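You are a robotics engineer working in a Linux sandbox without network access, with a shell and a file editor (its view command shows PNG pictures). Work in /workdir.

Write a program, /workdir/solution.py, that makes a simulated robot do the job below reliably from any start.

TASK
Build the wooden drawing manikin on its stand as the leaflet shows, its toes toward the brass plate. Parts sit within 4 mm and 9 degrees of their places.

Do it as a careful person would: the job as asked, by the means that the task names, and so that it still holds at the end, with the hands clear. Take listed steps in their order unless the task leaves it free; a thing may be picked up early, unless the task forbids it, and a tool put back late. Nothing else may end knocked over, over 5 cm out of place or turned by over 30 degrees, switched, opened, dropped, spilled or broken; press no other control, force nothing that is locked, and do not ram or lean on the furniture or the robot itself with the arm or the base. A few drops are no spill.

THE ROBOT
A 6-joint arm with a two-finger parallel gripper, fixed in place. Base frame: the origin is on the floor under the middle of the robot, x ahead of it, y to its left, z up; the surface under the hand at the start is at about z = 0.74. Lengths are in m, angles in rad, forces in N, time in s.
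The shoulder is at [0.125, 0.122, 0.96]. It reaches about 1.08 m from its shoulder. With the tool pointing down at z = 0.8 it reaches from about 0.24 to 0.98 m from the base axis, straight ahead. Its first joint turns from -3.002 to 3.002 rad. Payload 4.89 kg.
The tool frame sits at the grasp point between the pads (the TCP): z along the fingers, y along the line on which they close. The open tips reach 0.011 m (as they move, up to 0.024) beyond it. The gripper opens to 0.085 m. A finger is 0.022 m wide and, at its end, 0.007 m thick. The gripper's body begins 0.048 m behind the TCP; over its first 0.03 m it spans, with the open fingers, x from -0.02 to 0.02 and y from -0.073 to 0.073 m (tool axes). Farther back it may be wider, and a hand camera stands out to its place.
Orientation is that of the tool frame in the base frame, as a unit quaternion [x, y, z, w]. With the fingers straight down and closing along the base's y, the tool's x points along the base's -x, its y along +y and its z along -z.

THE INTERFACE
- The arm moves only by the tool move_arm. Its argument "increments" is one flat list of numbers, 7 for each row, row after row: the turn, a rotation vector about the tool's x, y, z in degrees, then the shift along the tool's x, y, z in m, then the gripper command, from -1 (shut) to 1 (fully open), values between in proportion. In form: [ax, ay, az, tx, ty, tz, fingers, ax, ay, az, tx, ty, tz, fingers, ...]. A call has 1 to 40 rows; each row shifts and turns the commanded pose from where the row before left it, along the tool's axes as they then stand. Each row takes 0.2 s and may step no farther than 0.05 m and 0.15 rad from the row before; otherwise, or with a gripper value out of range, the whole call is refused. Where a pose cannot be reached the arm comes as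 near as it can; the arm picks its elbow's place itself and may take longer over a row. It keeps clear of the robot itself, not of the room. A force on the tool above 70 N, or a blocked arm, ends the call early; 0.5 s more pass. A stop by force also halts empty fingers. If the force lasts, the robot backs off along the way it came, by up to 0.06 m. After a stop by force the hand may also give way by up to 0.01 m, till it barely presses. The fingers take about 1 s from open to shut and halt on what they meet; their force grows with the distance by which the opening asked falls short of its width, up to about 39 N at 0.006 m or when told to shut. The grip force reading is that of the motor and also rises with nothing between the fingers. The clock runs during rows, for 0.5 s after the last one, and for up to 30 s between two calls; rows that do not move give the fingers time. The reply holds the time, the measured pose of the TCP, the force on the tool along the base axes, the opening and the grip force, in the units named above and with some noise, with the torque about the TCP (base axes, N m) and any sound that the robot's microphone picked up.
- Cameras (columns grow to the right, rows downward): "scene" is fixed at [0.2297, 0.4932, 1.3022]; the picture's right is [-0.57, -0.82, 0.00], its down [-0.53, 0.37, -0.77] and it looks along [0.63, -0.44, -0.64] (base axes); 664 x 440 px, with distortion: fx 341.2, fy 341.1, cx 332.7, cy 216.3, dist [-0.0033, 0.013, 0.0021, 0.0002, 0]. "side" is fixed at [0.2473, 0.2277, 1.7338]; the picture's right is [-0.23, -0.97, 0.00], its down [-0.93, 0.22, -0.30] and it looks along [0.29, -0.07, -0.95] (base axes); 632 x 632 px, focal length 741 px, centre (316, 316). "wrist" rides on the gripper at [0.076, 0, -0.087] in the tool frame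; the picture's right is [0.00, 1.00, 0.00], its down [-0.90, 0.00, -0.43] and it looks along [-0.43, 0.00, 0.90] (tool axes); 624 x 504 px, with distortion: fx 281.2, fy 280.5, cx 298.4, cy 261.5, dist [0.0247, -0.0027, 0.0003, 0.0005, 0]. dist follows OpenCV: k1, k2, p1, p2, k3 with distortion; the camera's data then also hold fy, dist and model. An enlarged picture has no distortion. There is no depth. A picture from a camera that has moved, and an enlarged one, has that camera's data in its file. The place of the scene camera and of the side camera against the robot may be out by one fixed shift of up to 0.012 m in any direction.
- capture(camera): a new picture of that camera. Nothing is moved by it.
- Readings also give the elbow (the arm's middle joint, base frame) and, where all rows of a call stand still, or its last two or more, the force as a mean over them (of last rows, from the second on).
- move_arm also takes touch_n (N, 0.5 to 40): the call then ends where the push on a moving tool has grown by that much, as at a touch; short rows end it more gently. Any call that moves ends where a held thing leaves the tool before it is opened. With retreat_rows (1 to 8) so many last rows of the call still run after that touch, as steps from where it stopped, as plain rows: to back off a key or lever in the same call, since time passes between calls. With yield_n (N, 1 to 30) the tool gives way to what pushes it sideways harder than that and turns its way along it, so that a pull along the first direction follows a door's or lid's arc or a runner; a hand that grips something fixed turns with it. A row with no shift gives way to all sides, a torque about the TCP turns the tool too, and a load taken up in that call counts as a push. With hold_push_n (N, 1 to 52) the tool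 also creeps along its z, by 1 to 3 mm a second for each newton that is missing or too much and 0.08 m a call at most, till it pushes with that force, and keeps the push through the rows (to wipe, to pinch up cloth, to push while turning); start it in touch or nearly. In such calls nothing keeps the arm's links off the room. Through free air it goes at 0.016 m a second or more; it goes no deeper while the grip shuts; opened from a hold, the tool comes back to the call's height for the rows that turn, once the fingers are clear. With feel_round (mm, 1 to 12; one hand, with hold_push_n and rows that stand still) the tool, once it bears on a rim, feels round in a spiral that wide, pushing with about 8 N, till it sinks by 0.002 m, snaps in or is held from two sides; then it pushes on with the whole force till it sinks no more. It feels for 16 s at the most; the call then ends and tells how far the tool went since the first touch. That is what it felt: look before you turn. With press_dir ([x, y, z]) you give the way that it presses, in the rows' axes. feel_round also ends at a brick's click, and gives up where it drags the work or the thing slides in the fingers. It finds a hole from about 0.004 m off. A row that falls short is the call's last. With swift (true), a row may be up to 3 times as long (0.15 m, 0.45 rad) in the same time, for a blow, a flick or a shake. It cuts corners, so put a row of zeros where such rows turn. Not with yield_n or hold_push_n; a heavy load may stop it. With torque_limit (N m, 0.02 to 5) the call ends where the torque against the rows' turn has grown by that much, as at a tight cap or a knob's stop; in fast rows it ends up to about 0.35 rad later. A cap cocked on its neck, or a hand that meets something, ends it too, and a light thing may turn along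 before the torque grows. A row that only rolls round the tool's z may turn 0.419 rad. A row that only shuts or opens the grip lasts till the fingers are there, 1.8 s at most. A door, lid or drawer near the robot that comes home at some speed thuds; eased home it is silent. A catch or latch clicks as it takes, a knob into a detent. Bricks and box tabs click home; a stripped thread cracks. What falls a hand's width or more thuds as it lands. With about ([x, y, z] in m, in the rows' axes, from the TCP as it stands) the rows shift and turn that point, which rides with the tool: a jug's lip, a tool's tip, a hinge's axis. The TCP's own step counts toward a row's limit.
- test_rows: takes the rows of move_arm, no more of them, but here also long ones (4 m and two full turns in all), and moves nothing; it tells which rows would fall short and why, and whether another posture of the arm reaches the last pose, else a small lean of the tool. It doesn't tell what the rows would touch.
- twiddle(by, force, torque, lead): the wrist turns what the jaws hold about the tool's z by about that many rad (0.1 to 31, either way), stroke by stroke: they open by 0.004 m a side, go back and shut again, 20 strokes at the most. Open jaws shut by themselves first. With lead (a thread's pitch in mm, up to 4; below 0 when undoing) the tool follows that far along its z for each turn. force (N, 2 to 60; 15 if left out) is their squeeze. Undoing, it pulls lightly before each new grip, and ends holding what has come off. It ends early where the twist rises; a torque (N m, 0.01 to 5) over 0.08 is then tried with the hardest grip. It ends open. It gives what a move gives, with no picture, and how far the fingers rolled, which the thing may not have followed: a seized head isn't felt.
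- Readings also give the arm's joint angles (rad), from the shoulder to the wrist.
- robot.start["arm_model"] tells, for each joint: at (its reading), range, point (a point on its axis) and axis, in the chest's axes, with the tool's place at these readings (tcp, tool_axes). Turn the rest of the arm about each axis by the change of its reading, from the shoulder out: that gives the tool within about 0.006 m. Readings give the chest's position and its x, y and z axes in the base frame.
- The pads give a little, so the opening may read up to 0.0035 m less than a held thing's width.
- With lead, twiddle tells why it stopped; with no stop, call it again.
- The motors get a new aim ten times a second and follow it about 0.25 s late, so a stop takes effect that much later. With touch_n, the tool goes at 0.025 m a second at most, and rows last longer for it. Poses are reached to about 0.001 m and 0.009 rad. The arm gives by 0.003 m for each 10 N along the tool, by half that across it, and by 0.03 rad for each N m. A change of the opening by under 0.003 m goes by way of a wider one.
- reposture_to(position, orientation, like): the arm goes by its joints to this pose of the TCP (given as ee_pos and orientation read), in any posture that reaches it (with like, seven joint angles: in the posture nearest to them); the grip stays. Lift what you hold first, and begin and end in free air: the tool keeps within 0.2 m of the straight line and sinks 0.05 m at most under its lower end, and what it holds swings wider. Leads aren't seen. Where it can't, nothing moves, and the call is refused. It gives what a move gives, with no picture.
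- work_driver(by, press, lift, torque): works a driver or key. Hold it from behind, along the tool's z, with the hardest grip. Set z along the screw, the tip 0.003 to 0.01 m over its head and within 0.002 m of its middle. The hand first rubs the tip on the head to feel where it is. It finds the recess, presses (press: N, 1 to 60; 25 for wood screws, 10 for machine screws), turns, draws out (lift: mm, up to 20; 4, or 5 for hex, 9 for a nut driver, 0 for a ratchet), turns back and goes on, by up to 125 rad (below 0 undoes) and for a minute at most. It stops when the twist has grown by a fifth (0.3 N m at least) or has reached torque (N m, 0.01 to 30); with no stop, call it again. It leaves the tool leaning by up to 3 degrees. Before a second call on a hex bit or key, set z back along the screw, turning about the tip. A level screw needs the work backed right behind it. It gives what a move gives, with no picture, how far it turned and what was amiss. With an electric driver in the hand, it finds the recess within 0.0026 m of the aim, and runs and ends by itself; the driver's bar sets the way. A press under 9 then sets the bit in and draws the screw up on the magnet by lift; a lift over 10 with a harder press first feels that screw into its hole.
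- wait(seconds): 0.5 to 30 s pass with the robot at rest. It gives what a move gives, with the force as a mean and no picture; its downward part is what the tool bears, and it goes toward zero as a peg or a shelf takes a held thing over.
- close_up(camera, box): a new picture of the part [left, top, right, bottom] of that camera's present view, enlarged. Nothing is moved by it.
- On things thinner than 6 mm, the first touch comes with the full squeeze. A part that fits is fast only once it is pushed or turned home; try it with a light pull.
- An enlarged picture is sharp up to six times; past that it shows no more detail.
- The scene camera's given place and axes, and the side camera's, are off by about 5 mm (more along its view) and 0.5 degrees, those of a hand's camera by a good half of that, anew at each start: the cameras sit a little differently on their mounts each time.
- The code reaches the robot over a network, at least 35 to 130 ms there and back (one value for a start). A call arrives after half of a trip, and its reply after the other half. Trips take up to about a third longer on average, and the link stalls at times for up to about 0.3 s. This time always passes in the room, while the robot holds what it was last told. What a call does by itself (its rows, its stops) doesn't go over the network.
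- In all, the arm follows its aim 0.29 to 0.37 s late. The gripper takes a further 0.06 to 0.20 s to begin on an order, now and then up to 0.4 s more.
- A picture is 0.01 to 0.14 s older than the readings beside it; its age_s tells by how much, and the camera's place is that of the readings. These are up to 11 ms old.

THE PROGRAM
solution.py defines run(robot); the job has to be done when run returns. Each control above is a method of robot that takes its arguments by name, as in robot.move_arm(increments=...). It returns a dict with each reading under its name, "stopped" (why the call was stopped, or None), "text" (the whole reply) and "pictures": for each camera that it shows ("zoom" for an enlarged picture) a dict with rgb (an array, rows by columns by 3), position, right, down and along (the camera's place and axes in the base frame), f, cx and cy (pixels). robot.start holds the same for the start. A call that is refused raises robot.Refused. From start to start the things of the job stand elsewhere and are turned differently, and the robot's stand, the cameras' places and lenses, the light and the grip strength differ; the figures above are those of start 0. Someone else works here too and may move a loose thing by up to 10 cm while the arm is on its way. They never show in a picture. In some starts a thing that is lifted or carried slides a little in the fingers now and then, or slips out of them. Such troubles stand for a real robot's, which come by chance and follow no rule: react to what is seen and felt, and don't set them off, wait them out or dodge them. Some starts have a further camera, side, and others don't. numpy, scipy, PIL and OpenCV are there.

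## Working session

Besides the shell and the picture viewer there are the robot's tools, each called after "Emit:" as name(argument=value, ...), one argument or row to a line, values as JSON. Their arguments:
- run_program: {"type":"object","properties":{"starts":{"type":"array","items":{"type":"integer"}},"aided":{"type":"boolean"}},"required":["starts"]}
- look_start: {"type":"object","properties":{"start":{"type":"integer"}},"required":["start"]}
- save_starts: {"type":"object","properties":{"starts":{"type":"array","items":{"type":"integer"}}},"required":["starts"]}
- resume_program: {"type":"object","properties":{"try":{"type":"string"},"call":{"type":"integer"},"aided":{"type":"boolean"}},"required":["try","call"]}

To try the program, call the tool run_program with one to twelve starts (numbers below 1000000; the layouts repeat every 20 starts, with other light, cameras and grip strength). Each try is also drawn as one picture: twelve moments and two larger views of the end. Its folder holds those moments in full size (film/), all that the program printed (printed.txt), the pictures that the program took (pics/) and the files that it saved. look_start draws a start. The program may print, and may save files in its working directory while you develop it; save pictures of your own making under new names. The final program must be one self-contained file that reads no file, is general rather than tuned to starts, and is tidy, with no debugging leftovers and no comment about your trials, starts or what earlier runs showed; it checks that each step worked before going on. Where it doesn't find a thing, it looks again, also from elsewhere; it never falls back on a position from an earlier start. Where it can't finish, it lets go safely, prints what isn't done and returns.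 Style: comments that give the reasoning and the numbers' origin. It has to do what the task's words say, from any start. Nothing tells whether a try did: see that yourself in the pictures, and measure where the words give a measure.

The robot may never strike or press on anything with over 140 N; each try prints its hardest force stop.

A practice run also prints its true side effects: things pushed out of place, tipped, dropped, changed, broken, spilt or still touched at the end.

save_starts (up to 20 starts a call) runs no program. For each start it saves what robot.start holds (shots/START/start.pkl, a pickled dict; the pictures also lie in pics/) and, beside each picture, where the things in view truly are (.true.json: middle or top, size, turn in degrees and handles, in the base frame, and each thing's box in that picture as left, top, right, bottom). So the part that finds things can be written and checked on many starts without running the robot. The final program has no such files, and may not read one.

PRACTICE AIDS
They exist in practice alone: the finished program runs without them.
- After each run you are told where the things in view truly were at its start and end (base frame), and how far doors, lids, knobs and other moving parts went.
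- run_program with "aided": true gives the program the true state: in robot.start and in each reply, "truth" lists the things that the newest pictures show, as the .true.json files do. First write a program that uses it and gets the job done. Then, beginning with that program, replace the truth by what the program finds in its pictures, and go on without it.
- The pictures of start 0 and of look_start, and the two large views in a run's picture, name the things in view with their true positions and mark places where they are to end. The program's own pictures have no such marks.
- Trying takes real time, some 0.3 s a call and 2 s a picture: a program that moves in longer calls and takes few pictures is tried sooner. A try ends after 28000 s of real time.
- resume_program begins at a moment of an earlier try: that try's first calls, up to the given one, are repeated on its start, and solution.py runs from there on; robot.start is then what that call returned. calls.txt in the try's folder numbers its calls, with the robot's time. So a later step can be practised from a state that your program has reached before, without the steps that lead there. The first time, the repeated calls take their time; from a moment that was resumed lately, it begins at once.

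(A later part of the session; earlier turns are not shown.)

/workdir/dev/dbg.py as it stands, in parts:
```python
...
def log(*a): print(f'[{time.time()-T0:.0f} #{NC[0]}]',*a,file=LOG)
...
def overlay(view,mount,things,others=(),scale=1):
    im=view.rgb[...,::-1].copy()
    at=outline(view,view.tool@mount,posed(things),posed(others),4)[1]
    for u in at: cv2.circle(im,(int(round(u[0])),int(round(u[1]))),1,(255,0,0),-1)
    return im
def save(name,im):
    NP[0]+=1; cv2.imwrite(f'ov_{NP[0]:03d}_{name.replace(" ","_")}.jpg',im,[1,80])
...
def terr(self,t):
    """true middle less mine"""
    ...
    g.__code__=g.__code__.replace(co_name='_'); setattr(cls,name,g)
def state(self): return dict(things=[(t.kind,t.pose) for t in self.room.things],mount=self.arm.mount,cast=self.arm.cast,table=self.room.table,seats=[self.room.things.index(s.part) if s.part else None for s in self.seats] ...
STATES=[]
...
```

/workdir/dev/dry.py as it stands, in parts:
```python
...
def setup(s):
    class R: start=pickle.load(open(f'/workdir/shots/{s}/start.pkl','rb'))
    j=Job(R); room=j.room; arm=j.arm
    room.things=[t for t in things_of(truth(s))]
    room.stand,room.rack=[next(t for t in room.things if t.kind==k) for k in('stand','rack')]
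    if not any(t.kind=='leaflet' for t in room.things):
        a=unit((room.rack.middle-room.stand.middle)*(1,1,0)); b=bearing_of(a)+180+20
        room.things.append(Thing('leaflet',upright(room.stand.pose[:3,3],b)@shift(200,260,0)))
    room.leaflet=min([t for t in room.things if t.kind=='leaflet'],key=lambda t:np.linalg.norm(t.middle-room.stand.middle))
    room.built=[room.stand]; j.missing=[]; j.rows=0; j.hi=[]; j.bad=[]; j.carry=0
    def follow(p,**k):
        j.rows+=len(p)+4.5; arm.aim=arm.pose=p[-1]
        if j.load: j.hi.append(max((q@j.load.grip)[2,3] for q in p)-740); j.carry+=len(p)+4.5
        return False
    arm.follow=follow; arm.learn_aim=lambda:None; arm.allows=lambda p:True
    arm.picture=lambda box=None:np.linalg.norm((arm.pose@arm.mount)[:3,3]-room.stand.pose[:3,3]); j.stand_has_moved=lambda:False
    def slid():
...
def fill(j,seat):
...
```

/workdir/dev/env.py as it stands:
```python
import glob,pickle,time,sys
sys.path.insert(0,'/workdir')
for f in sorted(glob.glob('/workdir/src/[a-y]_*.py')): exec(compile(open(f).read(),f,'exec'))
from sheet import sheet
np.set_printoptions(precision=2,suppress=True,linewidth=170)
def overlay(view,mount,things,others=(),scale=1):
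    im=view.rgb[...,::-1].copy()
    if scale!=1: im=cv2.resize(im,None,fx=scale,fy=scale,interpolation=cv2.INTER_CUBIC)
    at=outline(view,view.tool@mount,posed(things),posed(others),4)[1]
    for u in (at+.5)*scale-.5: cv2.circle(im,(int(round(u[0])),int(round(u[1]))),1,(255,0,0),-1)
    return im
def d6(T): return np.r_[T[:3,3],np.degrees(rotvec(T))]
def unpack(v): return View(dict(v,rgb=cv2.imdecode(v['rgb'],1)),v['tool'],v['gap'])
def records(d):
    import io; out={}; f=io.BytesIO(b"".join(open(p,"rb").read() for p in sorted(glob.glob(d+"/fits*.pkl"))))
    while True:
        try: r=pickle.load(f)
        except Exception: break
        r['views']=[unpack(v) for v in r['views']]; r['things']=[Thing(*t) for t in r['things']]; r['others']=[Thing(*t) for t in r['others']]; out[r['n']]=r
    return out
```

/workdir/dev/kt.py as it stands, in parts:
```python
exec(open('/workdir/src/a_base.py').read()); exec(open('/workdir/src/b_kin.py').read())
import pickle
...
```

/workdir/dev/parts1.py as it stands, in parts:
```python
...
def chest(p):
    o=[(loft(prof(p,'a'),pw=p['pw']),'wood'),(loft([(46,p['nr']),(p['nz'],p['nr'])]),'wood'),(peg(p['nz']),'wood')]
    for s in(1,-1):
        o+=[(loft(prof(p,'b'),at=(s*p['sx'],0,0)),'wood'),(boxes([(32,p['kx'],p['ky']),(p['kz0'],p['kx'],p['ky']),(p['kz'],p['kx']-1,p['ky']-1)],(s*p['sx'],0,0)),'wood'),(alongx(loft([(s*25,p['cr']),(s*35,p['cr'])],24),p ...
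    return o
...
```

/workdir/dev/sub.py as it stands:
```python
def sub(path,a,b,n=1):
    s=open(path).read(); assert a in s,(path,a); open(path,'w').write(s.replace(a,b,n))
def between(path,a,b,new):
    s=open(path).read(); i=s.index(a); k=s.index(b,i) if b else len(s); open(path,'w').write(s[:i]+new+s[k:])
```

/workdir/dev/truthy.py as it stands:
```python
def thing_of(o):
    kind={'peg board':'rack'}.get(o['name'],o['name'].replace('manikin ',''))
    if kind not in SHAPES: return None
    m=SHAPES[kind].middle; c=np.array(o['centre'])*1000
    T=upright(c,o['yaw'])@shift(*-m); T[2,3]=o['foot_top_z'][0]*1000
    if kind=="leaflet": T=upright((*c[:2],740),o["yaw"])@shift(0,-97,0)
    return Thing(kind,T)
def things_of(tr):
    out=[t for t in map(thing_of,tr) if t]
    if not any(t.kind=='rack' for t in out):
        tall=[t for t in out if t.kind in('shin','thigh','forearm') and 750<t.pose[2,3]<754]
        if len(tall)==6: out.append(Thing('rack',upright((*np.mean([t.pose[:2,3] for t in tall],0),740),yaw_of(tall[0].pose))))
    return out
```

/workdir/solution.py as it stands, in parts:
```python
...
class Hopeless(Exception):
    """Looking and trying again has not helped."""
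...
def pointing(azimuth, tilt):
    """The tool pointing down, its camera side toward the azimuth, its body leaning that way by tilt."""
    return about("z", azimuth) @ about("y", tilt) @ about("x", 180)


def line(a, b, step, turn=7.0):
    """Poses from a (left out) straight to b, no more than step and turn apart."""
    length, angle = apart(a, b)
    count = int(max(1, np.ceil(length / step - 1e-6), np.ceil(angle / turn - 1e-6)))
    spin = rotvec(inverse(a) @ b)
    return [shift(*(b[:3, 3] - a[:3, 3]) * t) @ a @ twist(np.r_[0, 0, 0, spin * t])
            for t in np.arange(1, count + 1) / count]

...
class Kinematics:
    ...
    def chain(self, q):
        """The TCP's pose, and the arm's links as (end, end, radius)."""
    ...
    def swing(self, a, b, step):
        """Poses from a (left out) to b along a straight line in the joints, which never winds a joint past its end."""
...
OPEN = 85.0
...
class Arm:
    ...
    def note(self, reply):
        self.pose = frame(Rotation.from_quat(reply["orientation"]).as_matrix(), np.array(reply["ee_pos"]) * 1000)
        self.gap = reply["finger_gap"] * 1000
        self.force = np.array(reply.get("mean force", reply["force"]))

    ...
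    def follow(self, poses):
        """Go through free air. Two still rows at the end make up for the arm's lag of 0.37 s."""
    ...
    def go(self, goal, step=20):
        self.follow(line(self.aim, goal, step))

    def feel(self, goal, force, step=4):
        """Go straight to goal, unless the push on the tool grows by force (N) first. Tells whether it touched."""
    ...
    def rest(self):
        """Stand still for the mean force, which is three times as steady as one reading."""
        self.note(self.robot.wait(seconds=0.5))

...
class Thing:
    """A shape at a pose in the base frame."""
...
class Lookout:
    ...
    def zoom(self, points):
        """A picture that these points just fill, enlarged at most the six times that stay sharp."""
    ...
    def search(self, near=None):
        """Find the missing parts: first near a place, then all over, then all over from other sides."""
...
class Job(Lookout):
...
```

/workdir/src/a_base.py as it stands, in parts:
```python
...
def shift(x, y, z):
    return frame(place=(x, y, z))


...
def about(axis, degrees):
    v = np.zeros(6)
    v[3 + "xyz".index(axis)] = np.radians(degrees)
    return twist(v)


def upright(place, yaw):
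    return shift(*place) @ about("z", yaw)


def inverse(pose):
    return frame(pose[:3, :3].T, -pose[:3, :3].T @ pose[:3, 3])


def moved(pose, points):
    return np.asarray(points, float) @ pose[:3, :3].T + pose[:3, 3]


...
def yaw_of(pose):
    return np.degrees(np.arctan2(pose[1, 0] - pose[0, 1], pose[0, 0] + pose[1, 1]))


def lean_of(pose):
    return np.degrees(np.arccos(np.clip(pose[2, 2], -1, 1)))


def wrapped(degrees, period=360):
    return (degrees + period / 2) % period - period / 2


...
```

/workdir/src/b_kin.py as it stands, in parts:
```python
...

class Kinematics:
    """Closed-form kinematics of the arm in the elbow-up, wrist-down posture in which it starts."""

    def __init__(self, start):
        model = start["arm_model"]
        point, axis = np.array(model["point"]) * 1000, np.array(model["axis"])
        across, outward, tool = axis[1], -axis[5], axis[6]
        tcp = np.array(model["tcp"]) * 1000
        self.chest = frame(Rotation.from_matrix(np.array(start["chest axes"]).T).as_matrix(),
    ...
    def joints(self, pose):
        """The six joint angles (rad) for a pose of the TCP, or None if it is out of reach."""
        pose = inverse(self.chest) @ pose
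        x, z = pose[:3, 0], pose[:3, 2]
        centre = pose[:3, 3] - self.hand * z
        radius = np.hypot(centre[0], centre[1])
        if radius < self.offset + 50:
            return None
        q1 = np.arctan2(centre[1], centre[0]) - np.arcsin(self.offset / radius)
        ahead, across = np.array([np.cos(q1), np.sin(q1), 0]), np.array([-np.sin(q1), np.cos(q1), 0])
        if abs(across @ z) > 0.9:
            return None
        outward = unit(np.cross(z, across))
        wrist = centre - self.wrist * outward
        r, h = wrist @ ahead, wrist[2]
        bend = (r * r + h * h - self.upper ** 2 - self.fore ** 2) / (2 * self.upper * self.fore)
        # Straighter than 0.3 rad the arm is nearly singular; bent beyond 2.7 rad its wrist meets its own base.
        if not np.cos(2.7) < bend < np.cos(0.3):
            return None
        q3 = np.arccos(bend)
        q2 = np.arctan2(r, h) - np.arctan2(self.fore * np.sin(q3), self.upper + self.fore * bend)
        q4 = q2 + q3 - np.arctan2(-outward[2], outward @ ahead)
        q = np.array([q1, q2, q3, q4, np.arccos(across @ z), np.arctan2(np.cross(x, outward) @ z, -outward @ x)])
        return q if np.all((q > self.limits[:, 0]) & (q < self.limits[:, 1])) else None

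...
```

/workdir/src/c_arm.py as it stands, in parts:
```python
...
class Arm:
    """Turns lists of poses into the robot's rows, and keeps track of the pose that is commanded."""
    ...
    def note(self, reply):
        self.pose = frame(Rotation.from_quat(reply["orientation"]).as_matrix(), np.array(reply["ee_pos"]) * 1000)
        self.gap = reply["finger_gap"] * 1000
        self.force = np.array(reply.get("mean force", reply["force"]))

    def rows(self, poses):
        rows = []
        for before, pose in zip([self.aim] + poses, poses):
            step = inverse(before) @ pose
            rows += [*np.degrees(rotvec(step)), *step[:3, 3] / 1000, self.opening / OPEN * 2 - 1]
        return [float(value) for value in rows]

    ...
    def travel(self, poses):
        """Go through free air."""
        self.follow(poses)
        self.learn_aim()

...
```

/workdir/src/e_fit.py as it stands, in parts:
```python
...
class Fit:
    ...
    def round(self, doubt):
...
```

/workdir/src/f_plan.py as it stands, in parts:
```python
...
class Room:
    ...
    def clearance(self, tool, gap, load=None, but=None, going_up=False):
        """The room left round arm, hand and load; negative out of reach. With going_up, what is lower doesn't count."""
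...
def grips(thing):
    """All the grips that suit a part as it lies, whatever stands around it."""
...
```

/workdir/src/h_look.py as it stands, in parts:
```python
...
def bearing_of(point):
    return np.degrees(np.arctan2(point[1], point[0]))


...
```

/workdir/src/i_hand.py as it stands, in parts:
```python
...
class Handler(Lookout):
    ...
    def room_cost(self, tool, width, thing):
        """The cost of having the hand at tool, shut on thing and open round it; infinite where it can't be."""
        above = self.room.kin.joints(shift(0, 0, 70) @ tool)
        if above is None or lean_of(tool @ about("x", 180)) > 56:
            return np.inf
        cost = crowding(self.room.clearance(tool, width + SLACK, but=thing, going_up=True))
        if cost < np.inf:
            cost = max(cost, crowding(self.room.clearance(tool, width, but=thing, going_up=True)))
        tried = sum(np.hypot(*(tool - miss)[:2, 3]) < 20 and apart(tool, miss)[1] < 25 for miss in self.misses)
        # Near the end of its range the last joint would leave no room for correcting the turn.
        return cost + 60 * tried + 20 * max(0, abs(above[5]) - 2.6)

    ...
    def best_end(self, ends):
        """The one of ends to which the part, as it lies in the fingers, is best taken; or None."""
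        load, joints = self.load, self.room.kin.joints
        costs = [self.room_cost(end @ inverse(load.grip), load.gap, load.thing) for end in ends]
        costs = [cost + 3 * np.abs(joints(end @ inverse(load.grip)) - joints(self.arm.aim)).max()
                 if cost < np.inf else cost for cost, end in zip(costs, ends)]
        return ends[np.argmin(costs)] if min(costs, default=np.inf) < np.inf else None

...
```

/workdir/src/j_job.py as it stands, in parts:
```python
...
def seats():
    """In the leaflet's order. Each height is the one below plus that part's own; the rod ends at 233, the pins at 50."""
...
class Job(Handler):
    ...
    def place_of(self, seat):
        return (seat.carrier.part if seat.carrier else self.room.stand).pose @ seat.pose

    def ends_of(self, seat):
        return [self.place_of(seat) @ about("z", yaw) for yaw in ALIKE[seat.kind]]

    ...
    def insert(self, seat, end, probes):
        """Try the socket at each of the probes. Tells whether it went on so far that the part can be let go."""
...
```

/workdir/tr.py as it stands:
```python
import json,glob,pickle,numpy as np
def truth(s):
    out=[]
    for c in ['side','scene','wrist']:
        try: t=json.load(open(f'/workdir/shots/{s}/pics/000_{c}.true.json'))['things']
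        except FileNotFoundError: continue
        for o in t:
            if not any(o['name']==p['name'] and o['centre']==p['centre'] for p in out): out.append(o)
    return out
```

```bash
cd /workdir; cat > /tmp/t.py <<'E'
import sys; sys.argv=['x']; __name__='m'
exec(open('/workdir/dev/dry.py').read())
j=setup(6); room=j.room
for seat in j.seats[:8]:
    t=next(t for t in j.loose if t.kind==seat.kind); t.pose=j.place_of(seat); seat.part=t; room.built.append(t)
seat=j.seats[8]; t=next(t for t in j.loose if t.kind=='chest')
print(t.middle,yaw_of(t.pose),'leaflet',moved(inverse(room.leaflet.pose),t.middle),[ (o.kind,round(np.linalg.norm(o.middle-t.middle))) for o in room.things if np.linalg.norm(o.middle-t.middle)<160])
for g in sorted(grips(t),key=lambda g:g.cost):
    T=t.pose@g.tool
    print(round(g.cost),g.width,round(lean_of(T@about('x',180))),round(yaw_of(T@about('x',180))),room.kin.joints(T) is not None,round(room.clearance(T,g.width+9,but=t,going_up=True),1),round(room.clearance(T,g.width,but=t,going_up=True),1),[round(j.room_cost(e@g.tool,g.width,t),0) for e in j.ends_of(seat)],end=' | ')
j=setup(3)
be=j.best_end
def best_end(e):
    if j.room.kin.joints(j.arm.aim) is None:
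        k=j.room.kin; print('\nNONE',j.load.thing.kind,d6(j.arm.aim),[k.joints(shift(0,0,z)@j.arm.aim) for z in(-16,-8,8,16,54)]); sys.exit()
    return be(e)
j.best_end=best_end
for seat in j.seats: fill(j,seat)
E
python3 /tmp/t.py 2>&1 | cut -c1-1800
```

```text
[ 376.   -498.    773.58] 37.0 leaflet [-5.58 69.8  33.58] [('chest', 0), ('upper arm', 127), ('leaflet', 103)]
0 33.9 0 -143 True -5.1 -5.1 [np.float64(3.0), np.float64(3.0)] | 0 33.9 0 37 True -5.1 -5.1 [np.float64(3.0), np.float64(3.0)] | 2 33.9 10 -143 True 0.0 0.0 [np.float64(3.0), np.float64(3.0)] | 2 33.9 10 -143 True -16.0 -16.0 [np.float64(3.0), np.float64(3.0)] | 2 33.9 10 37 True -16.0 -16.0 [np.float64(3.0), np.float64(3.0)] | 2 33.9 10 37 True 0.0 0.0 [np.float64(3.0), np.float64(3.0)] | 6 33.9 20 -143 True 0.0 0.0 [np.float64(3.0), np.float64(3.0)] | 6 33.9 20 -143 True -29.4 -29.4 [np.float64(3.0), np.float64(3.0)] | 6 33.9 20 37 True -29.4 -29.4 [np.float64(3.0), np.float64(3.0)] | 6 33.9 20 37 True 0.0 0.0 [np.float64(3.0), np.float64(3.0)] | 13 33.9 30 -143 True 0.0 0.0 [np.float64(3.0), np.float64(3.0)] | 13 33.9 30 -143 True -44.3 -44.3 [np.float64(3.0), np.float64(3.0)] | 13 33.9 30 37 True -44.3 -44.3 [np.float64(3.0), np.float64(3.0)] | 13 33.9 30 37 True 0.0 0.0 [np.float64(3.0), np.float64(3.0)] | 18 33.9 35 -143 True 0.0 0.0 [np.float64(3.0), np.float64(3.0)] | 18 33.9 35 -143 True -44.5 -44.5 [np.float64(3.0), np.float64(3.0)] | 18 33.9 35 37 True -44.5 -44.5 [np.float64(3.0), np.float64(3.0)] | 18 33.9 35 37 True 0.0 0.0 [np.float64(3.0), np.float64(3.0)] | 24 33.9 40 -143 True 0.0 0.0 [np.float64(3.0), np.float64(3.0)] | 24 33.9 40 -143 True -49.3 -49.3 [np.float64(3.0), np.float64(3.0)] | 24 33.9 40 37 True -49.3 -49.3 [np.float64(3.0), np.float64(3.0)] | 24 33.9 40 37 True 0.0 0.0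 [np.float64(3.0), np.float64(3.0)] | 30 33.9 45 -143 True 0.0 0.0 [np.float64(3.0), np.float64(3.0)] | 30 33.9 45 -143 True -44.8 -44.8 [np.float64(3.0), np.float64(3.0)] | 30 33.9 45 37 True -44.8 -44.8 [np.float64(3.0), np.float64(3.0)] | 30 33.9 45 37 True 0.0 0.0 [np.float64(3.0), np.float64(3.0)] | 38 33.9 50 -143 True 0.0 0.0 [np.float64(3.0), np.float64(3.0)] | 38 3
NONE foot [ 396.72 -219.35  782.59   76.37  132.27  -20.46] [array([-0.86,  0.58,  2.7 ,  3.79,  1.67,  0.16]), array([-0.86,  0.54,  2.7 ,  3.75,  1.67,  0.16]), None, None, array([-0.86,  0.2 ,  2.69,  3.41,  1.67,  0.16])]
```

```bash
cd /workdir; python3 - <<'E'
import sys; sys.path.insert(0,'dev')
from sub import *
H='src/i_hand.py'
sub(H,'''        # Near the end of its range the last joint would leave no room for correcting the turn.
        return cost + 60 * tried + 20 * max(0, abs(above[5]) - 2.6)''','''        # Near the ends of their ranges, the elbow and the last joint would leave no room for corrections.
        return cost + 60 * tried + 300 * max(0, above[2] - 2.55) + 20 * max(0, abs(above[5]) - 2.6)''')
sub(H,'joints(self.arm.aim)).max()','self.arm.joints).max()')
sub('src/c_arm.py','''        self.gap = reply["finger_gap"] * 1000
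''','''        self.joints = np.delete(reply["joint angles"], 2)   # the third of the seven readings is always 0
        self.gap = reply["finger_gap"] * 1000
''')
sub('dev/dry.py',"j.rows+=len(p)+4.5; arm.aim=arm.pose=p[-1]","j.rows+=len(p)+4.5; arm.aim=arm.pose=p[-1]; q=arm.kin.joints(p[-1]); arm.joints=arm.joints if q is None else q")
sub('dev/dry.py',"upright(room.stand.pose[:3,3],b)@shift(200,260,0)))","upright(room.stand.pose[:3,3],b)@shift(200,260,0)))\n        while min(np.linalg.norm(t.middle-room.things[-1].middle) if abs(moved(inverse(room.things[-1].pose),t.middle)[0])>260 else -moved(inverse(room.things[-1].pose),t.middle)[1] for t in room.things[:-1])<70: room.things[-1].pose=room.things[-1].pose@shift(0,10,0)")
E
python3 - <<'E'
exec(open('/workdir/dev/env.py').read())
st=pickle.load(open('/workdir/shots/3/start.pkl','rb'))
class R: start=st
a=Arm(R); print(a.joints,a.kin.joints(a.pose))
E
(timeout 570 python3 dev/dry.py 3 5 7 8 > /tmp/d0.txt 2>&1 & timeout 570 python3 dev/dry.py 4 6 9 10 > /tmp/d1.txt 2>&1; wait); cat /tmp/d0.txt /tmp/d1.txt | cut -c1-330
```

```text
[-0.97  0.04  1.8   1.84  1.57 -0.97] [-0.97  0.04  1.8   1.84  1.57 -0.97]
3 ['half foot 0'] stand views 5 over hover [56, 34, 15, 15, 0, 0, 0, 0, 0, 0, 0, 0, 0, 0] move s 498 carry 192 cpu 200
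5 [] stand views 5 over hover [16, 15, 15, 55, 0, 0, 0, 0, 0, 0, 0, 0, 0, 0] move s 473 carry 170 cpu 123
7 ['half foot 0'] stand views 5 over hover [20, 25, 15, 24, 0, 0, 0, 0, 0, 0, 0, 0, 0, 0] move s 520 carry 219 cpu 129
8 [] stand views 5 over hover [15, 16, 15, 15, 0, 0, 0, 0, 0, 0, 0, 0, 0, 0] move s 466 carry 177 cpu 114
4 [] stand views 4 over hover [59, 15, 17, 16, 0, 0, 0, 0, 0, 0, 0, 0, 0, 0] move s 471 carry 175 cpu 163
6 ['half foot 0'] stand views 4 over hover [15, 15, 15, 55, 0, 0, 0, 0, 0, 0, 0, 0, 0, 0] move s 514 carry 193 cpu 122
9 ["foot: the foot can't be gripped as it seems to lie", "shin: the shin can't be gripped as it seems to lie"] stand views 4 over hover [16, -65, 17, -65, 0, 0, 0, 0, 0, 0, 57, 0, 0, 0] move s 402 carry 158 cpu 125
10 [] stand views 5 over hover [55, 36, 55, 15, 0, 0, 0, 0, 0, 0, 0, 0, 0, 0] move s 487 carry 187 cpu 135
```

```bash
cd /workdir; cat > dev/resume.py <<'E'
"""usage: resume.py RUN CALL EXP.py : builds solution.py that takes up the state saved at that call"""
import sys,pickle,base64,glob,zlib,numpy as np,re
run,call,exp=sys.argv[1],int(sys.argv[2]),sys.argv[3]
S=pickle.load(open(f'{run}/states.pkl','rb')); s=[q for q in S if q['call']==call]
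if not s: print('calls',[q['call'] for q in S]); sys.exit(1)
s=s[0]
if 'start' not in s:
    st=pickle.load(open(f"shots/{re.search(r'start(\d+)',run)[1]}/start.pkl",'rb')); st['pictures']={'wrist':st['pictures']['wrist']}
    st['pictures']['wrist']['rgb']=np.zeros_like(st['pictures']['wrist']['rgb']); s['start']=st
blob=base64.b64encode(zlib.compress(pickle.dumps(s))).decode()
src=''.join(open(f).read() for f in sorted(glob.glob('src/[a-y]_*.py')))+open('dev/dbg.py').read()+f'''
import base64,zlib
def restored(robot):
    s=pickle.loads(zlib.decompress(base64.b64decode("{blob}")))
    class R:
        start=s['start']; Refused=robot.Refused
        def __getattr__(self,n): return getattr(robot,n)
    j=Job(R()); arm,room=j.arm,j.room; NC[0]=s['call']
    arm.note(arm.robot.wait(seconds=0.5)); arm.aim=s.get('aim',arm.pose); arm.opening=s.get('opening',min(OPEN,arm.gap))
    arm.mount,arm.cast,room.table,j.missing=s['mount'],s['cast'],s['table'],s['missing']; j.lost_near=s.get('lost_near')
    room.things=[Thing(*t) for t in s['things']]
    room.stand,room.rack,room.leaflet=[next((t for t in room.things if t.kind==k),None) for k in('stand','rack','leaflet')]
    room.built=[room.stand]
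    for q,i in zip(j.seats,s['seats']):
        if i is not None:
            q.part=room.things[i]; room.built.append(q.part)
            if q.kind=='upper arm' and lean_of(q.part.pose)<2: q.part.pose=q.part.pose@SAG
    j.find_scene=lambda:None; ms=j.measure_stand; j.measure_stand=lambda calibrate=False:calibrate or ms()
    return j
'''+open(exp).read()
open('solution.py','w').write(src); compile(src,'s','exec'); print('ok',s['call'],sum(i is not None for i in s['seats']),'seated')
E
python3 - <<'E'
import sys; sys.path.insert(0,'dev')
from sub import *
sub('dev/dbg.py',"lost_near=self.lost_near)","lost_near=self.lost_near,start=slim(self.arm.robot.start))")
sub('dev/dbg.py',"def state(self):","""def slim(st):
    if not hasattr(slim,'v'): w=dict(st['pictures']['wrist']); w['rgb']=np.zeros_like(w['rgb']); slim.v={k:v for k,v in st.items() if k not in('truth','pictures')}; slim.v['pictures']={'wrist':w}
    return slim.v
def state(self):""")
E
cat > dev/exp3.py <<'E'
def run(robot):
    j=restored(robot); arm,room=j.arm,j.room
    seat=next(q for q in j.seats if not q.part)
    def insert(seat,end,probes):
        grip=j.load.grip; P=j.place_of(seat); Rz=P[:3,:3]; ua=seat.carrier.part
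        def where(): return (inverse(P)@arm.pose@grip)[:3,3]
        def at(x,y,z): return shift(*Rz@(x,y,0))@end@shift(0,0,z)@inverse(grip)
        def look(tag):
            v=j.zoom(ua.corners); save(tag,overlay(v,arm.mount,[ua])); j.load.thing.pose=arm.pose@grip
            log('LOOK',NP[0],tag,'arm',*terr(j,ua),'fore',*terr(j,j.load.thing),'stand',*terr(j,room.stand))
        look('before')
        arm.follow(line(arm.aim,at(4,0,12.5),4))
        for z in (11,10,9,8,7,6,5,4):
            arm.follow([at(4,0,z)]); arm.rest(); log('curve',where(),Rz.T@arm.force)
            if np.linalg.norm(arm.force)>1.6: break
        look('bent'); arm.follow(line(arm.aim,at(4,0,12.5),2)); look('after')
        for x,y,f,step in ((0,4,.6,1),(-4,0,.6,1),(4,0,.7,2),(0,0,.6,1),(0,0,.7,2),(1.2,0,.6,1),(-1.2,0,.6,1),(2,0,.6,1),(-2,0,.6,1),(0,1.2,.6,1),(0,0,.6,1)):
            arm.follow(line(arm.aim,at(x,y,12.5),4)); w0=where()
            t=arm.feel(at(x,y,-2),f,step); w=where(); f0=Rz.T@arm.force; arm.rest()
            log('try',x,y,f,step,'from',w0[:2],'to',w,'touch' if t else '',f0,Rz.T@arm.force)
            look('down')
            arm.follow(line(arm.aim,at(x,y,12.5),2)); look('up')
        raise Hopeless('done')
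    j.insert=insert
    try: j.step(seat)
    except (Trouble,Hopeless) as e: print(e)
E
python3 dev/resume.py runs/013_start0 334 dev/exp3.py
```

```text
ok 334 12 seated
```

Emit:
resume_program(
  try="013_start0",
  call=334,
  aided=true,
)

```text
start 0: the program ran to its end; ended at 899 s after 103 calls; force stops 0; side effects: mk forearm0 is still touched; picture: runs/016_start0/film.png
truly, at the start (base frame, m): manikin stand middle [0.497, 0.17, 0.856], turned -88.0 degrees; manikin foot middle [0.431, 0.043, 0.75], turned 51.0 degrees; manikin foot middle [0.324, 0.052, 0.75], turned 56.0 degrees; manikin shin middle [0.551, 0.36, 0.786], turned -106.0 degrees; manikin shin middle [0.651, 0.457, 0.786], turned -106.0 degrees; manikin thigh middle [0.635, 0.399, 0.787], turned -106.0 degrees; manikin thigh middle [0.618, 0.341, 0.787], turned -106.0 degrees; manikin pelvis middle [0.523, -0.206, 0.754], turned -27.0 degrees; manikin waist ball middle [0.625, -0.061, 0.749], turned 112.0 degrees; manikin chest middle [0.616, 0.099, 0.773], turned -75.0 degrees; manikin head middle [0.551, -0.002, 0.76], turned 165.0 degrees; manikin upper arm middle [0.49, -0.069, 0.752], turned -86.0 degrees; manikin forearm middle [0.584, 0.476, 0.784], turned -106.0 degrees; manikin upper arm middle [0.35, -0.089, 0.752], turned -107.0 degrees; manikin forearm middle [0.568, 0.418, 0.784], turned -106.0 degrees; leaflet middle [0.789, -0.051, 0.873], turned -93.0 degrees
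truly, at the end (base frame, m): manikin stand middle [0.519, 0.169, 0.856], turned -84.0 degrees; manikin foot middle [0.512, 0.184, 0.77], turned -84.0 degrees; manikin foot middle [0.323, 0.051, 0.75], turned 53.0 degrees; manikin shin middle [0.357, 0.055, 0.749], turned -116.0 degrees; manikin shin middle [0.485, 0.36, 0.75], turned -95.0 degrees; manikin thigh middle [0.595, 0.304, 0.752], turned -99.0 degrees; manikin thigh middle [0.322, 0.084, 0.752], turned 88.0 degrees; manikin pelvis middle [0.523, -0.206, 0.754], turned -27.0 degrees; manikin waist ball middle [0.625, -0.061, 0.749], turned 112.0 degrees; manikin chest middle [0.424, 0.148, 0.759], turned -62.0 degrees; manikin head middle [0.551, -0.003, 0.76], turned 172.0 degrees; manikin upper arm middle [0.49, -0.069, 0.752], turned -86.0 degrees; manikin forearm middle [0.651, 0.057, 1.078], turned 113.0 degrees; manikin upper arm middle [0.35, -0.089, 0.752], turned -107.0 degrees; manikin forearm middle [0.568, 0.418, 0.784], turned -106.0 degrees; leaflet middle [0.789, -0.051, 0.873], turned -93.0 degrees
the stand is not to be found
```

View /workdir/runs/016_start0/film.png

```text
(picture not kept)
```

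```bash
cd /workdir; for r in 013_start0 016_start0; do echo $r; sed -n '1,3p;90,112p' runs/$r/calls.txt | tr '\n' ';' | cut -c1-700; echo; done; sed -n '/#7[0-9]\]/,/#122\]/p' runs/013_start0/log.txt | grep -E "pick|SET|insert|=====" | sed 's/  */ /g' | cut -c1-120
```

```text
013_start0
1 2.0 s move_arm;2 4.3 s move_arm;3 4.3 s close_up;90 146.8 s move_arm;91 155.7 s move_arm;92 155.7 s close_up;93 156.9 s close_up;94 160.1 s move_arm;95 160.2 s close_up;96 161.2 s close_up;97 163.3 s move_arm;98 167.7 s move_arm;99 169.0 s move_arm;100 170.9 s move_arm;101 171.0 s close_up;102 175.6 s move_arm;103 176.5 s move_arm;104 176.6 s close_up;105 178.8 s move_arm;106 178.8 s close_up;107 180.3 s move_arm;108 185.5 s move_arm;109 187.4 s move_arm;110 187.5 s close_up;111 189.5 s move_arm;112 200.6 s move_arm;

016_start0
1 2.0 s move_arm;2 4.3 s move_arm;3 4.3 s close_up;90 146.4 s move_arm;91 155.2 s move_arm;92 155.2 s close_up;93 156.4 s close_up;94 159.7 s move_arm;95 159.7 s close_up;96 160.7 s close_up;97 162.8 s move_arm;98 164.4 s move_arm;99 165.4 s move_arm;100 167.4 s move_arm;101 167.5 s close_up;102 172.1 s move_arm;103 173.0 s move_arm;104 173.0 s close_up;105 175.2 s move_arm;106 175.3 s close_up;107 176.8 s move_arm;108 181.9 s move_arm;109 183.6 s move_arm;110 183.7 s close_up;111 185.7 s move_arm;112 196.7 s move_arm;

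[214 #82] pick foot [431. 43. 750.] lean 0 grip cost 13 w 46.7 pitch 30 site in tool [ 6.9 2.31 17.95]
[217 #84] fingers reach pick gap 56.6 F [-0.2, 0.0, -0.4] z 0.8439 
[218 #85] fit17 pick foot [ 0.34 0.2 -0.03 0. 0. -0.41] match 0.85 299 T [-0.2 -0.2 0.1]
[226 #88] fingers pick _ gap 46.7 F [0.0, -0.2, 0.1] z 0.7662 
[281 #98] insert -> True calls 2 [0.02 0.36 0.35]
[286 #101] ===== foot
[286 #101] pick foot [324. 52. 750.] lean 0 grip cost 13 w 46.7 pitch 30 site in tool [ 6.9 -2.31 17.95]
[291 #103] fingers reach pick gap 55.6 F [-0.1, -0.6, 0.2] z 1.0312 
[296 #106] fit24 pick foot [-0.5 -0.15 -0.02 0. 0. 0.54] match 0.76 299 T [ 0.4 -0.3 0.1]
[303 #109] fingers pick _ gap 46.9 F [-0.4, -0.7, -0.2] z 0.7654 
[371 #121] insert [-0.32 0.09 4.49] F [ 0.05 0.19 -0.33] 
```

```bash
cd /workdir; cat > /tmp/t.py <<'E'
import sys; sys.argv=['x']; __name__='m'
exec(open('/workdir/dev/dry.py').read())
j=setup(9); room=j.room
print('stand',room.stand.middle,yaw_of(room.stand.pose),'in leaflet',moved(inverse(room.leaflet.pose),room.stand.middle),yaw_of(room.leaflet.pose),[o['centre'] for o in truth(9) if o['name']=='leaflet'])
seat=j.seats[0]; t=next(t for t in j.loose if t.kind==seat.kind); t.pose=j.place_of(seat); seat.part=t; room.built.append(t)
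seat=j.seats[1]; t=next(t for t in j.loose if t.kind=='foot'); e=j.place_of(seat)
for g in sorted(grips(t),key=lambda g:g.cost):
    T=e@g.tool; c=room.clearance(T,g.width+9,but=t,going_up=True)
    if c>0 or room.kin.joints(T) is None: print(round(g.cost),g.width,round(lean_of(T@about('x',180))),round(yaw_of(T@about('x',180))),room.kin.joints(T) is not None and room.kin.joints(T),round(c,1),round(j.room_cost(T,g.width,t),0),round(j.room_cost(t.pose@g.tool,g.width,t),0))
E
python3 /tmp/t.py 2>&1 | cut -c1-200 | head -30
```

```text
stand [386.  115.  856.5] 150.0 in leaflet [-213.58 -317.91  116.5 ] -94.0 [[0.785, -0.127, 0.873]]
12 46.7 20 -30 False -1.0 inf 0.0
12 46.7 20 150 False -1.0 inf 0.0
20 46.7 30 -30 False -1.0 inf 0.0
20 46.7 30 150 False -1.0 inf 0.0
25 46.7 35 -30 False -1.0 inf 0.0
25 46.7 35 150 False -1.0 inf 0.0
30 46.7 40 -30 False -1.0 inf 0.0
30 46.7 40 150 False -1.0 inf 0.0
35 21.6 20 -120 False -1.0 inf 0.0
35 21.6 20 60 False -1.0 inf 8.0
37 46.7 45 -30 False -1.0 inf 0.0
37 46.7 45 -30 [-0.21  0.39  2.16  1.8   1.35 -2.91] 0.4 inf inf
37 46.7 45 150 False -1.0 inf 0.0
44 46.7 50 -30 False -1.0 inf 0.0
45 21.6 30 -120 False -1.0 inf 0.0
45 21.6 30 60 False -1.0 inf inf
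50 21.6 35 -120 False -1.0 inf 0.0
50 21.6 35 60 False -1.0 inf inf
55 21.6 40 -120 False -1.0 inf 0.0
55 21.6 40 60 False -1.0 inf inf
62 21.6 45 -120 False -1.0 inf 0.0
62 21.6 45 60 False -1.0 inf inf
69 21.6 50 60 False -1.0 inf inf
```

```bash
cd /workdir; cat > /tmp/t.py <<'E'
import sys; sys.argv=['x']; __name__='m'
exec(open('/workdir/dev/dry.py').read())
src=open('/workdir/src/b_kin.py').read().replace('np.cos(2.7)','np.cos(3.1)').replace('class Kinematics','class K2'); exec(src)
j=setup(9); room=j.room; st=pickle.load(open('/workdir/shots/9/start.pkl','rb')); k2=K2(st); print(k2.chest[:3,3],k2.limits.T); k2.limits=k2.limits*0+[-9,9]
seat=j.seats[0]; t=next(t for t in j.loose if t.kind==seat.kind); t.pose=j.place_of(seat); seat.part=t; room.built.append(t)
seat=j.seats[1]; t=next(t for t in j.loose if t.kind=='foot'); e=j.place_of(seat); k=room.kin
for g in sorted(grips(t),key=lambda g:g.cost):
    T=e@g.tool; room.kin=k2; c=room.clearance(T,g.width+9,but=t,going_up=True)
    column = moved(T, [(0, 0, 0), (100, 0, -100), (0, 0, -k.hand)]) - k.chest[:3, 3]
    if c>0 or k.joints(T) is None: print(round(g.cost),g.width,round(lean_of(T@about('x',180))),round(yaw_of(T@about('x',180))),k2.joints(T),round(c,1),np.hypot(column[:,0],column[:,1]).round())
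for s in range(20):
    j=setup(s); r=j.room; print(s,np.round(r.stand.pose[:2,3]),round(np.linalg.norm((r.stand.pose-r.kin.chest)[:2,3])),round(wrapped(yaw_of(r.stand.pose)-90-bearing_of((r.kin.chest-r.stand.pose)[:3,3]))),np.round(r.kin.chest[:3,3]),end=' | ')
E
python3 /tmp/t.py 2>&1 | cut -c1-1500 | head -40; cat runs/015_start3/printed.txt | head -12 | cut -c1-200; cat runs/014_start3/printed.txt | head -30 | cut -c1-220
```

```text
[ 59.9   -0.08 960.1 ] [[-2.91 -1.6   0.09 -1.09 -2.91 -2.99]
 [ 2.91  1.89  2.8   4.7   2.91  2.99]]
12 46.7 20 -30 [ 0.14  0.24  2.73  3.25  1.78 -2.51] 0.0 [341. 381. 297.]
12 46.7 20 150 [0.14 0.24 2.73 3.25 1.78 0.63] 0.0 [341. 281. 297.]
20 46.7 30 -30 [ 0.24  0.41  2.77  3.57  1.92 -2.45] 0.0 [339. 362. 282.]
20 46.7 30 150 [0.24 0.41 2.77 3.57 1.92 0.69] 6.6 [339. 277. 282.]
25 46.7 35 -30 [ 0.3   0.52  2.77  3.74  2.   -2.42] 0.0 [338. 353. 276.]
25 46.7 35 150 [0.3  0.52 2.77 3.74 2.   0.72] 11.5 [338. 276. 276.]
30 46.7 40 -30 [ 0.36  0.63  2.77  3.9   2.09 -2.39] 0.0 [337. 344. 272.]
30 46.7 40 150 [0.36 0.63 2.77 3.9  2.09 0.75] 11.5 [337. 275. 272.]
35 21.6 20 -120 [-0.26  0.1   2.76  2.95  1.23 -1.29] -15.8 [347. 257. 285.]
35 21.6 20 60 [-0.26  0.1   2.76  2.95  1.23  1.85] -15.8 [347. 396. 285.]
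37 46.7 45 -30 [ 0.41  0.75  2.76  4.04  2.18 -2.37] 5.6 [336. 336. 270.]
37 46.7 45 -30 [-0.21  0.39  2.16  1.8   1.35 -2.91] 0.4 [344. 447. 471.]
37 46.7 45 150 [0.41 0.75 2.76 4.04 2.18 0.77] 11.8 [336. 275. 270.]
44 46.7 50 -30 [ 0.47  0.86  2.74  4.17  2.27 -2.36] 12.1 [335. 328. 269.]
45 21.6 30 -120 [-0.43  0.14  2.84  3.04  1.05 -1.46] 0.0 [345. 251. 260.]
45 21.6 30 60 [-0.43  0.14  2.84  3.04  1.05  1.68] 0.0 [345. 375. 260.]
50 21.6 35 -120 [-0.52  0.19  2.88  3.06  0.96 -1.57] 0.0 [344. 248. 248.]
50 21.6 35 60 [-0.52  0.19  2.88  3.06  0.96  1.57] 0.0 [344. 364. 248.]
55 21.6 40 -120 [-0.61  0.24  2.91  3.07  0.88 -1.69] 0.0 [342. 246. 239.]
55 21.6 40 60 [-0.61  0.24  2.91  3.07  0.88  1.45] 0.0 [342. 352. 239.]
62 21.6 45 -120 [-0.7   0.29  2.93  3.05  0.8  -1.82] 0.0 [341. 245. 231.]
62 21.6 45 60 [-0.7   0.29  2.93  3.05  0.8   1.32] 0.0 [341. 341. 231.]
69 21.6 50 60 [-0.79  0.35  2.95  3.    0.74  1.17] 0.0 [340. 330. 225.]
0 [503. 170.] 475 -19 [ 60.  -0. 960.] | 1 [ 485. -335.] 541 0 [ 60.   0. 960.] | 2 [ 632. -249.] 624 -67 [ 60.  -0. 960.] | 3 [ 427. -354.] 510 90 [ 60.   0. 960.] | 4 [504.  99.] 455 86 [ 60.   0. 960.] | 5 [ 606. -289.] 618 167 [ 60.  -0. 960.] | 6 [ 471. -127.] 430 158 [ 60.  -0. 960.] | 7 [ 534. -234.] 529 55 [ 60.   0. 960.] | 8 [ 564. -300.] 586 92 [ 60.  -0. 960.] | 9 [383. 110.] 341 -139 [ 60.  -0. 960.] | 10 [ 584. -268.] 588 46 [ 60.   0. 960.] | 11 [ 584. -283.] 595 -135 [ 60.  -0. 960.] | 12 [ 603. -176.] 571 69 [ 60.  -0. 960.] | 13 [ 466. -448.] 604 -164 [ 60.   0. 960.] | 14 [ 527. -211.] 513 123 [ 60.  -0. 960.] | 15 [ 509. -385.] 592 10 [ 60.   0. 960.] | 16 [ 571. -173.] 539 141 [ 60.   0. 960.] | 17 [ 546. -146.] 507 -34 [ 60.   0. 960.] | 18 [ 522. -394.] 607 4 [ 60.  -0. 960.] | 19 [ 627. -367.] 676 173 [ 60.  -0.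 960.] | 
0 (0, 0, 0) mean [ 0.17 -0.05  0.83] sd [0. 0. 0. 0. 0. 0.] step sd [0. 0. 0.]
0 (0, 0, 0.5) mean [-0.01 -0.25 -0.52] sd [0.47 0.11 0.41 0.   0.   0.  ] step sd [0.23 0.05 0.31]
0 (0, 0, 2) mean [-0.67 -1.01 -0.45] sd [0.13 0.55 0.5  0.   0.   0.  ] step sd [0.13 0.42 0.23]
0 (0, 0, 4) mean [-0.45 -0.42 -0.36] sd [0.42 0.33 0.31 0.   0.   0.  ] step sd [0.36 0.37 0.29]
0 (0, 0, 12) mean [-0.49 -0.46 -0.64] sd [0.49 0.48 0.39 0.   0.   0.  ] step sd [0.59 0.46 0.36]
0 (0.5, 0.5, 0) mean [-0.75 -0.95 -1.07] sd [0.38 0.36 0.55 0.   0.   0.  ] step sd [0.38 0.37 0.43]
0 (2, 2, 0) mean [-0.38 -0.36 -0.77] sd [0.31 0.42 0.5  0.   0.   0.  ] step sd [0.32 0.49 0.47]
1 (0, 0, 0) mean [ 0.15  0.15 -0.37] sd [0.04 0.   0.   0.   0.   0.  ] step sd [0.05 0.   0.  ]
1 (0, 0, 0.5) mean [-0.75 -0.67 -0.66] sd [0.18 0.46 0.34 0.   0.   0.  ] step sd [0.12 0.39 0.35]
1 (0, 0, 2) mean [-0.85 -0.61 -0.47] sd [0.43 0.45 0.2  0.   0.   0.  ] step sd [0.47 0.28 0.24]
1 (0, 0, 4) mean [-0.5  -0.49 -0.49] sd [0.46 0.14 0.37 0.   0.   0.  ] step sd [0.42 0.12 0.38]
1 (0, 0, 12) mean [-0.55 -0.66 -0.83] sd [0.39 0.36 0.42 0.   0.   0.  ] step sd [0.47 0.36 0.43]
0.6 [(0, [-0.2, -0.4, -1.4]), (0, [-1.5, -0.2, -2.4]), (0, [0.0, -1.2, -1.3]), (0, [-0.5, -1.1, -2.1]), (0, [-0.6, -0.8, -1.1]), (0, [0.0, -1.1, -1.5])]
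0.8 [(0, [0.0, -0.4, -0.9]), (0, [-0.6, -1.1, -1.4]), (0, [0.2, -0.2, -1.7]), (0, [0.3, -1.1, -1.5]), (0, [0.1, -1.0, -0.7]), (0, [0.1, -0.6, -1.4])]
1.0 [(0, [0.1, -0.9, -2.1]), (0, [0.1, -0.6, -1.7]), (0, [-0.4, -0.9, -0.2]), (0, [-0.1, -0.4, -1.6]), (0, [0.0, -0.4, -1.4]), (0, [-0.1, -1.0, -1.2])]
1.5 [(0, [-0.2, -0.8, -1.2]), (0, [-0.2, -0.7, -2.5]), (0, [-0.1, -0.7, -1.3]), (0, [-0.4, -0.8, -1.4]), (0, [-0.3, -0.5, -1.7]), (0, [-0.2, -0.5, -1.7])]
small [[-0.2, -0.5, -1.2], [-0.2, -0.6, -1.9], [-0.2, -0.6, -1.4], [-0.2, -0.4, -1.8], [-0.2, -1.3, -1.3], [-0.2, -1.3, -0.8], [-0.1, -1.2, -1.4], [-0.1, -1.2, -0.9]]
None 93.5
None 98.7
{'stopped': None, 'every row is in reach': '', 'truth': [{'name': 'manikin stand', 'centre': [0.423, -0.358, 0.856], 'size': [0.14, 0.14, 0.233], 'yaw': -44.0, 'tilt': 0, 'foot_top_z': [0.74, 0.973]}, {'name': 'manikin f
{'stopped': None, 'every row is in reach': '', 'truth': [{'name': 'manikin stand', 'centre': [0.423, -0.358, 0.856], 'size': [0.14, 0.14, 0.233], 'yaw': -44.0, 'tilt': 0, 'foot_top_z': [0.74, 0.973]}, {'name': 'manikin f
{'stopped': None, 'every row is in reach': '', 'truth': [{'name': 'manikin stand', 'centre': [0.423, -0.358, 0.856], 'size': [0.14, 0.14, 0.233], 'yaw': -44.0, 'tilt': 0, 'foot_top_z': [0.74, 0.973]}, {'name': 'manikin f
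```

```bash
cd /workdir; grep -v truth runs/014_start3/printed.txt | tail -n +7 | cut -c1-260 | head -24; echo; grep -v truth runs/014_start0/printed.txt | tail -n +7 | cut -c1-200 | head -12
```

```text
None 98.7

None 97.0
```

```bash
cd /workdir; cat > dev/exp2.py <<'E'
def run(robot):
    arm=Arm(robot); kin=arm.kin
    arm.go(shift(0,0,1130-arm.aim[2,3])@arm.aim,40); arm.travel(kin.swing(arm.aim,shift(520,100,1130)@pointing(150,20),45))
    seen=set()
    for q2,q4,q5 in ((.1,2.9,1.57),(.25,3.25,1.78),(.4,3.57,1.92),(.52,3.74,2.),(.63,3.9,2.09),(.86,4.17,2.27),(.1,2.95,1.23),(.14,3.04,1.05),(.58,3.79,1.67),(.4,3.6,1.57),(.6,4,1.4)):
        out=''
        for q6 in (.7,-2.4):
            for q3 in (2.55,2.6,2.65,2.7,2.74,2.78,2.82):
                T=kin.chain(np.array([.3,q2,q3,q4+q3-2.77,q5,q6]))[0]
                t=robot.test_rows(increments=arm.rows([shift(0,0,200)@T,T]))['text']
                out+='x' if 'fall short' in t else '.'
                if 'fall short' in t and len(seen)<4 and t[:60] not in seen: seen.add(t[:60]); print(q2,q3,t[:420])
            out+=' '
        print(q2,q4,q5,out,np.round(T[:3,3]))
E
cat src/[a-c]_*.py dev/exp2.py > solution.py
```

```text
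(no output)
```

Emit:
run_program(
  starts=[9],
)

```text
start 9: the program ran to its end; ended at 27 s after 156 calls; force stops 0; side effects: none; picture: runs/017_start9/film.png
truly, at the start (base frame, m): manikin stand middle [0.386, 0.115, 0.856], turned 150.0 degrees; manikin foot middle [0.408, 0.299, 0.75], turned 130.0 degrees; manikin foot middle [0.667, 0.429, 0.75], turned 123.0 degrees; manikin shin middle [0.639, 0.183, 0.786], turned -80.0 degrees; manikin shin middle [0.686, 0.313, 0.786], turned -80.0 degrees; manikin thigh middle [0.697, 0.254, 0.787], turned -80.0 degrees; manikin thigh middle [0.708, 0.195, 0.787], turned -80.0 degrees; manikin pelvis middle [0.625, -0.21, 0.754], turned 97.0 degrees; manikin waist ball middle [0.581, 0.058, 0.749], turned -31.0 degrees; manikin chest middle [0.504, -0.143, 0.773], turned -93.0 degrees; manikin head middle [0.587, -0.071, 0.76], turned 144.0 degrees; manikin upper arm middle [0.412, -0.038, 0.752], turned -93.0 degrees; manikin forearm middle [0.618, 0.301, 0.784], turned -80.0 degrees; manikin upper arm middle [0.432, -0.135, 0.752], turned -61.0 degrees; manikin forearm middle [0.629, 0.242, 0.784], turned -80.0 degrees; leaflet middle [0.785, -0.127, 0.873], turned -94.0 degrees
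truly, at the end (base frame, m): manikin stand middle [0.386, 0.115, 0.856], turned 150.0 degrees; manikin foot middle [0.408, 0.299, 0.75], turned 130.0 degrees; manikin foot middle [0.667, 0.429, 0.75], turned 123.0 degrees; manikin shin middle [0.639, 0.183, 0.786], turned -80.0 degrees; manikin shin middle [0.686, 0.313, 0.786], turned -80.0 degrees; manikin thigh middle [0.697, 0.254, 0.787], turned -80.0 degrees; manikin thigh middle [0.708, 0.195, 0.787], turned -80.0 degrees; manikin pelvis middle [0.625, -0.21, 0.754], turned 97.0 degrees; manikin waist ball middle [0.581, 0.058, 0.749], turned -31.0 degrees; manikin chest middle [0.504, -0.143, 0.773], turned -93.0 degrees; manikin head middle [0.587, -0.071, 0.76], turned 144.0 degrees; manikin upper arm middle [0.412, -0.038, 0.752], turned -93.0 degrees; manikin forearm middle [0.618, 0.301, 0.784], turned -80.0 degrees; manikin upper arm middle [0.432, -0.135, 0.752], turned -61.0 degrees; manikin forearm middle [0.629, 0.242, 0.784], turned -80.0 degrees; peg board middle [0.663, 0.248, 0.749], turned -80.0 degrees
0.1 2.82 would fall short: row 2 (row 2: the arm would meet the robot's body; short by 0.039 m and 0.0 rad; no clear posture reaches the last pose from here; it does with the tool turned by [-0.244, 0.105, 0.0] rad about the base axes)
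0.1 2.55 would fall short: row 1, 2 (row 1: joint 6 at its end (1 is at the shoulder); short by 0.066 m and 0.785 rad; another posture of the arm reaches the last pose)
0.1 2.9 1.57 ......x xxxxxxx  [245. 198. 762.]
0.25 3.25 1.78 .....xx xxxxxxx  [307. 164. 773.]
0.4 3.57 1.92 .....xx xxxxxxx  [346. 142. 790.]
0.52 3.74 2.0 .....xx .....xx  [355. 126. 790.]
0.63 3.9 2.09 .....xx .....xx  [361. 108. 793.]
0.86 4.17 2.27 ....xxx ....xxx  [355.  68. 793.]
0.1 2.95 1.23 ......x xxxxxxx  [232. 278. 781.]
0.14 3.04 1.05 ......x xxxxxxx  [230. 319. 800.]
0.58 3.79 1.67 .....xx xxxxxxx  [339. 201. 761.]
0.4 3.6 1.57 .....xx xxxxxxx  [332. 225. 782.]
0.6 4 1.4 .....xx xxxxxxx  [346. 272. 800.]
```

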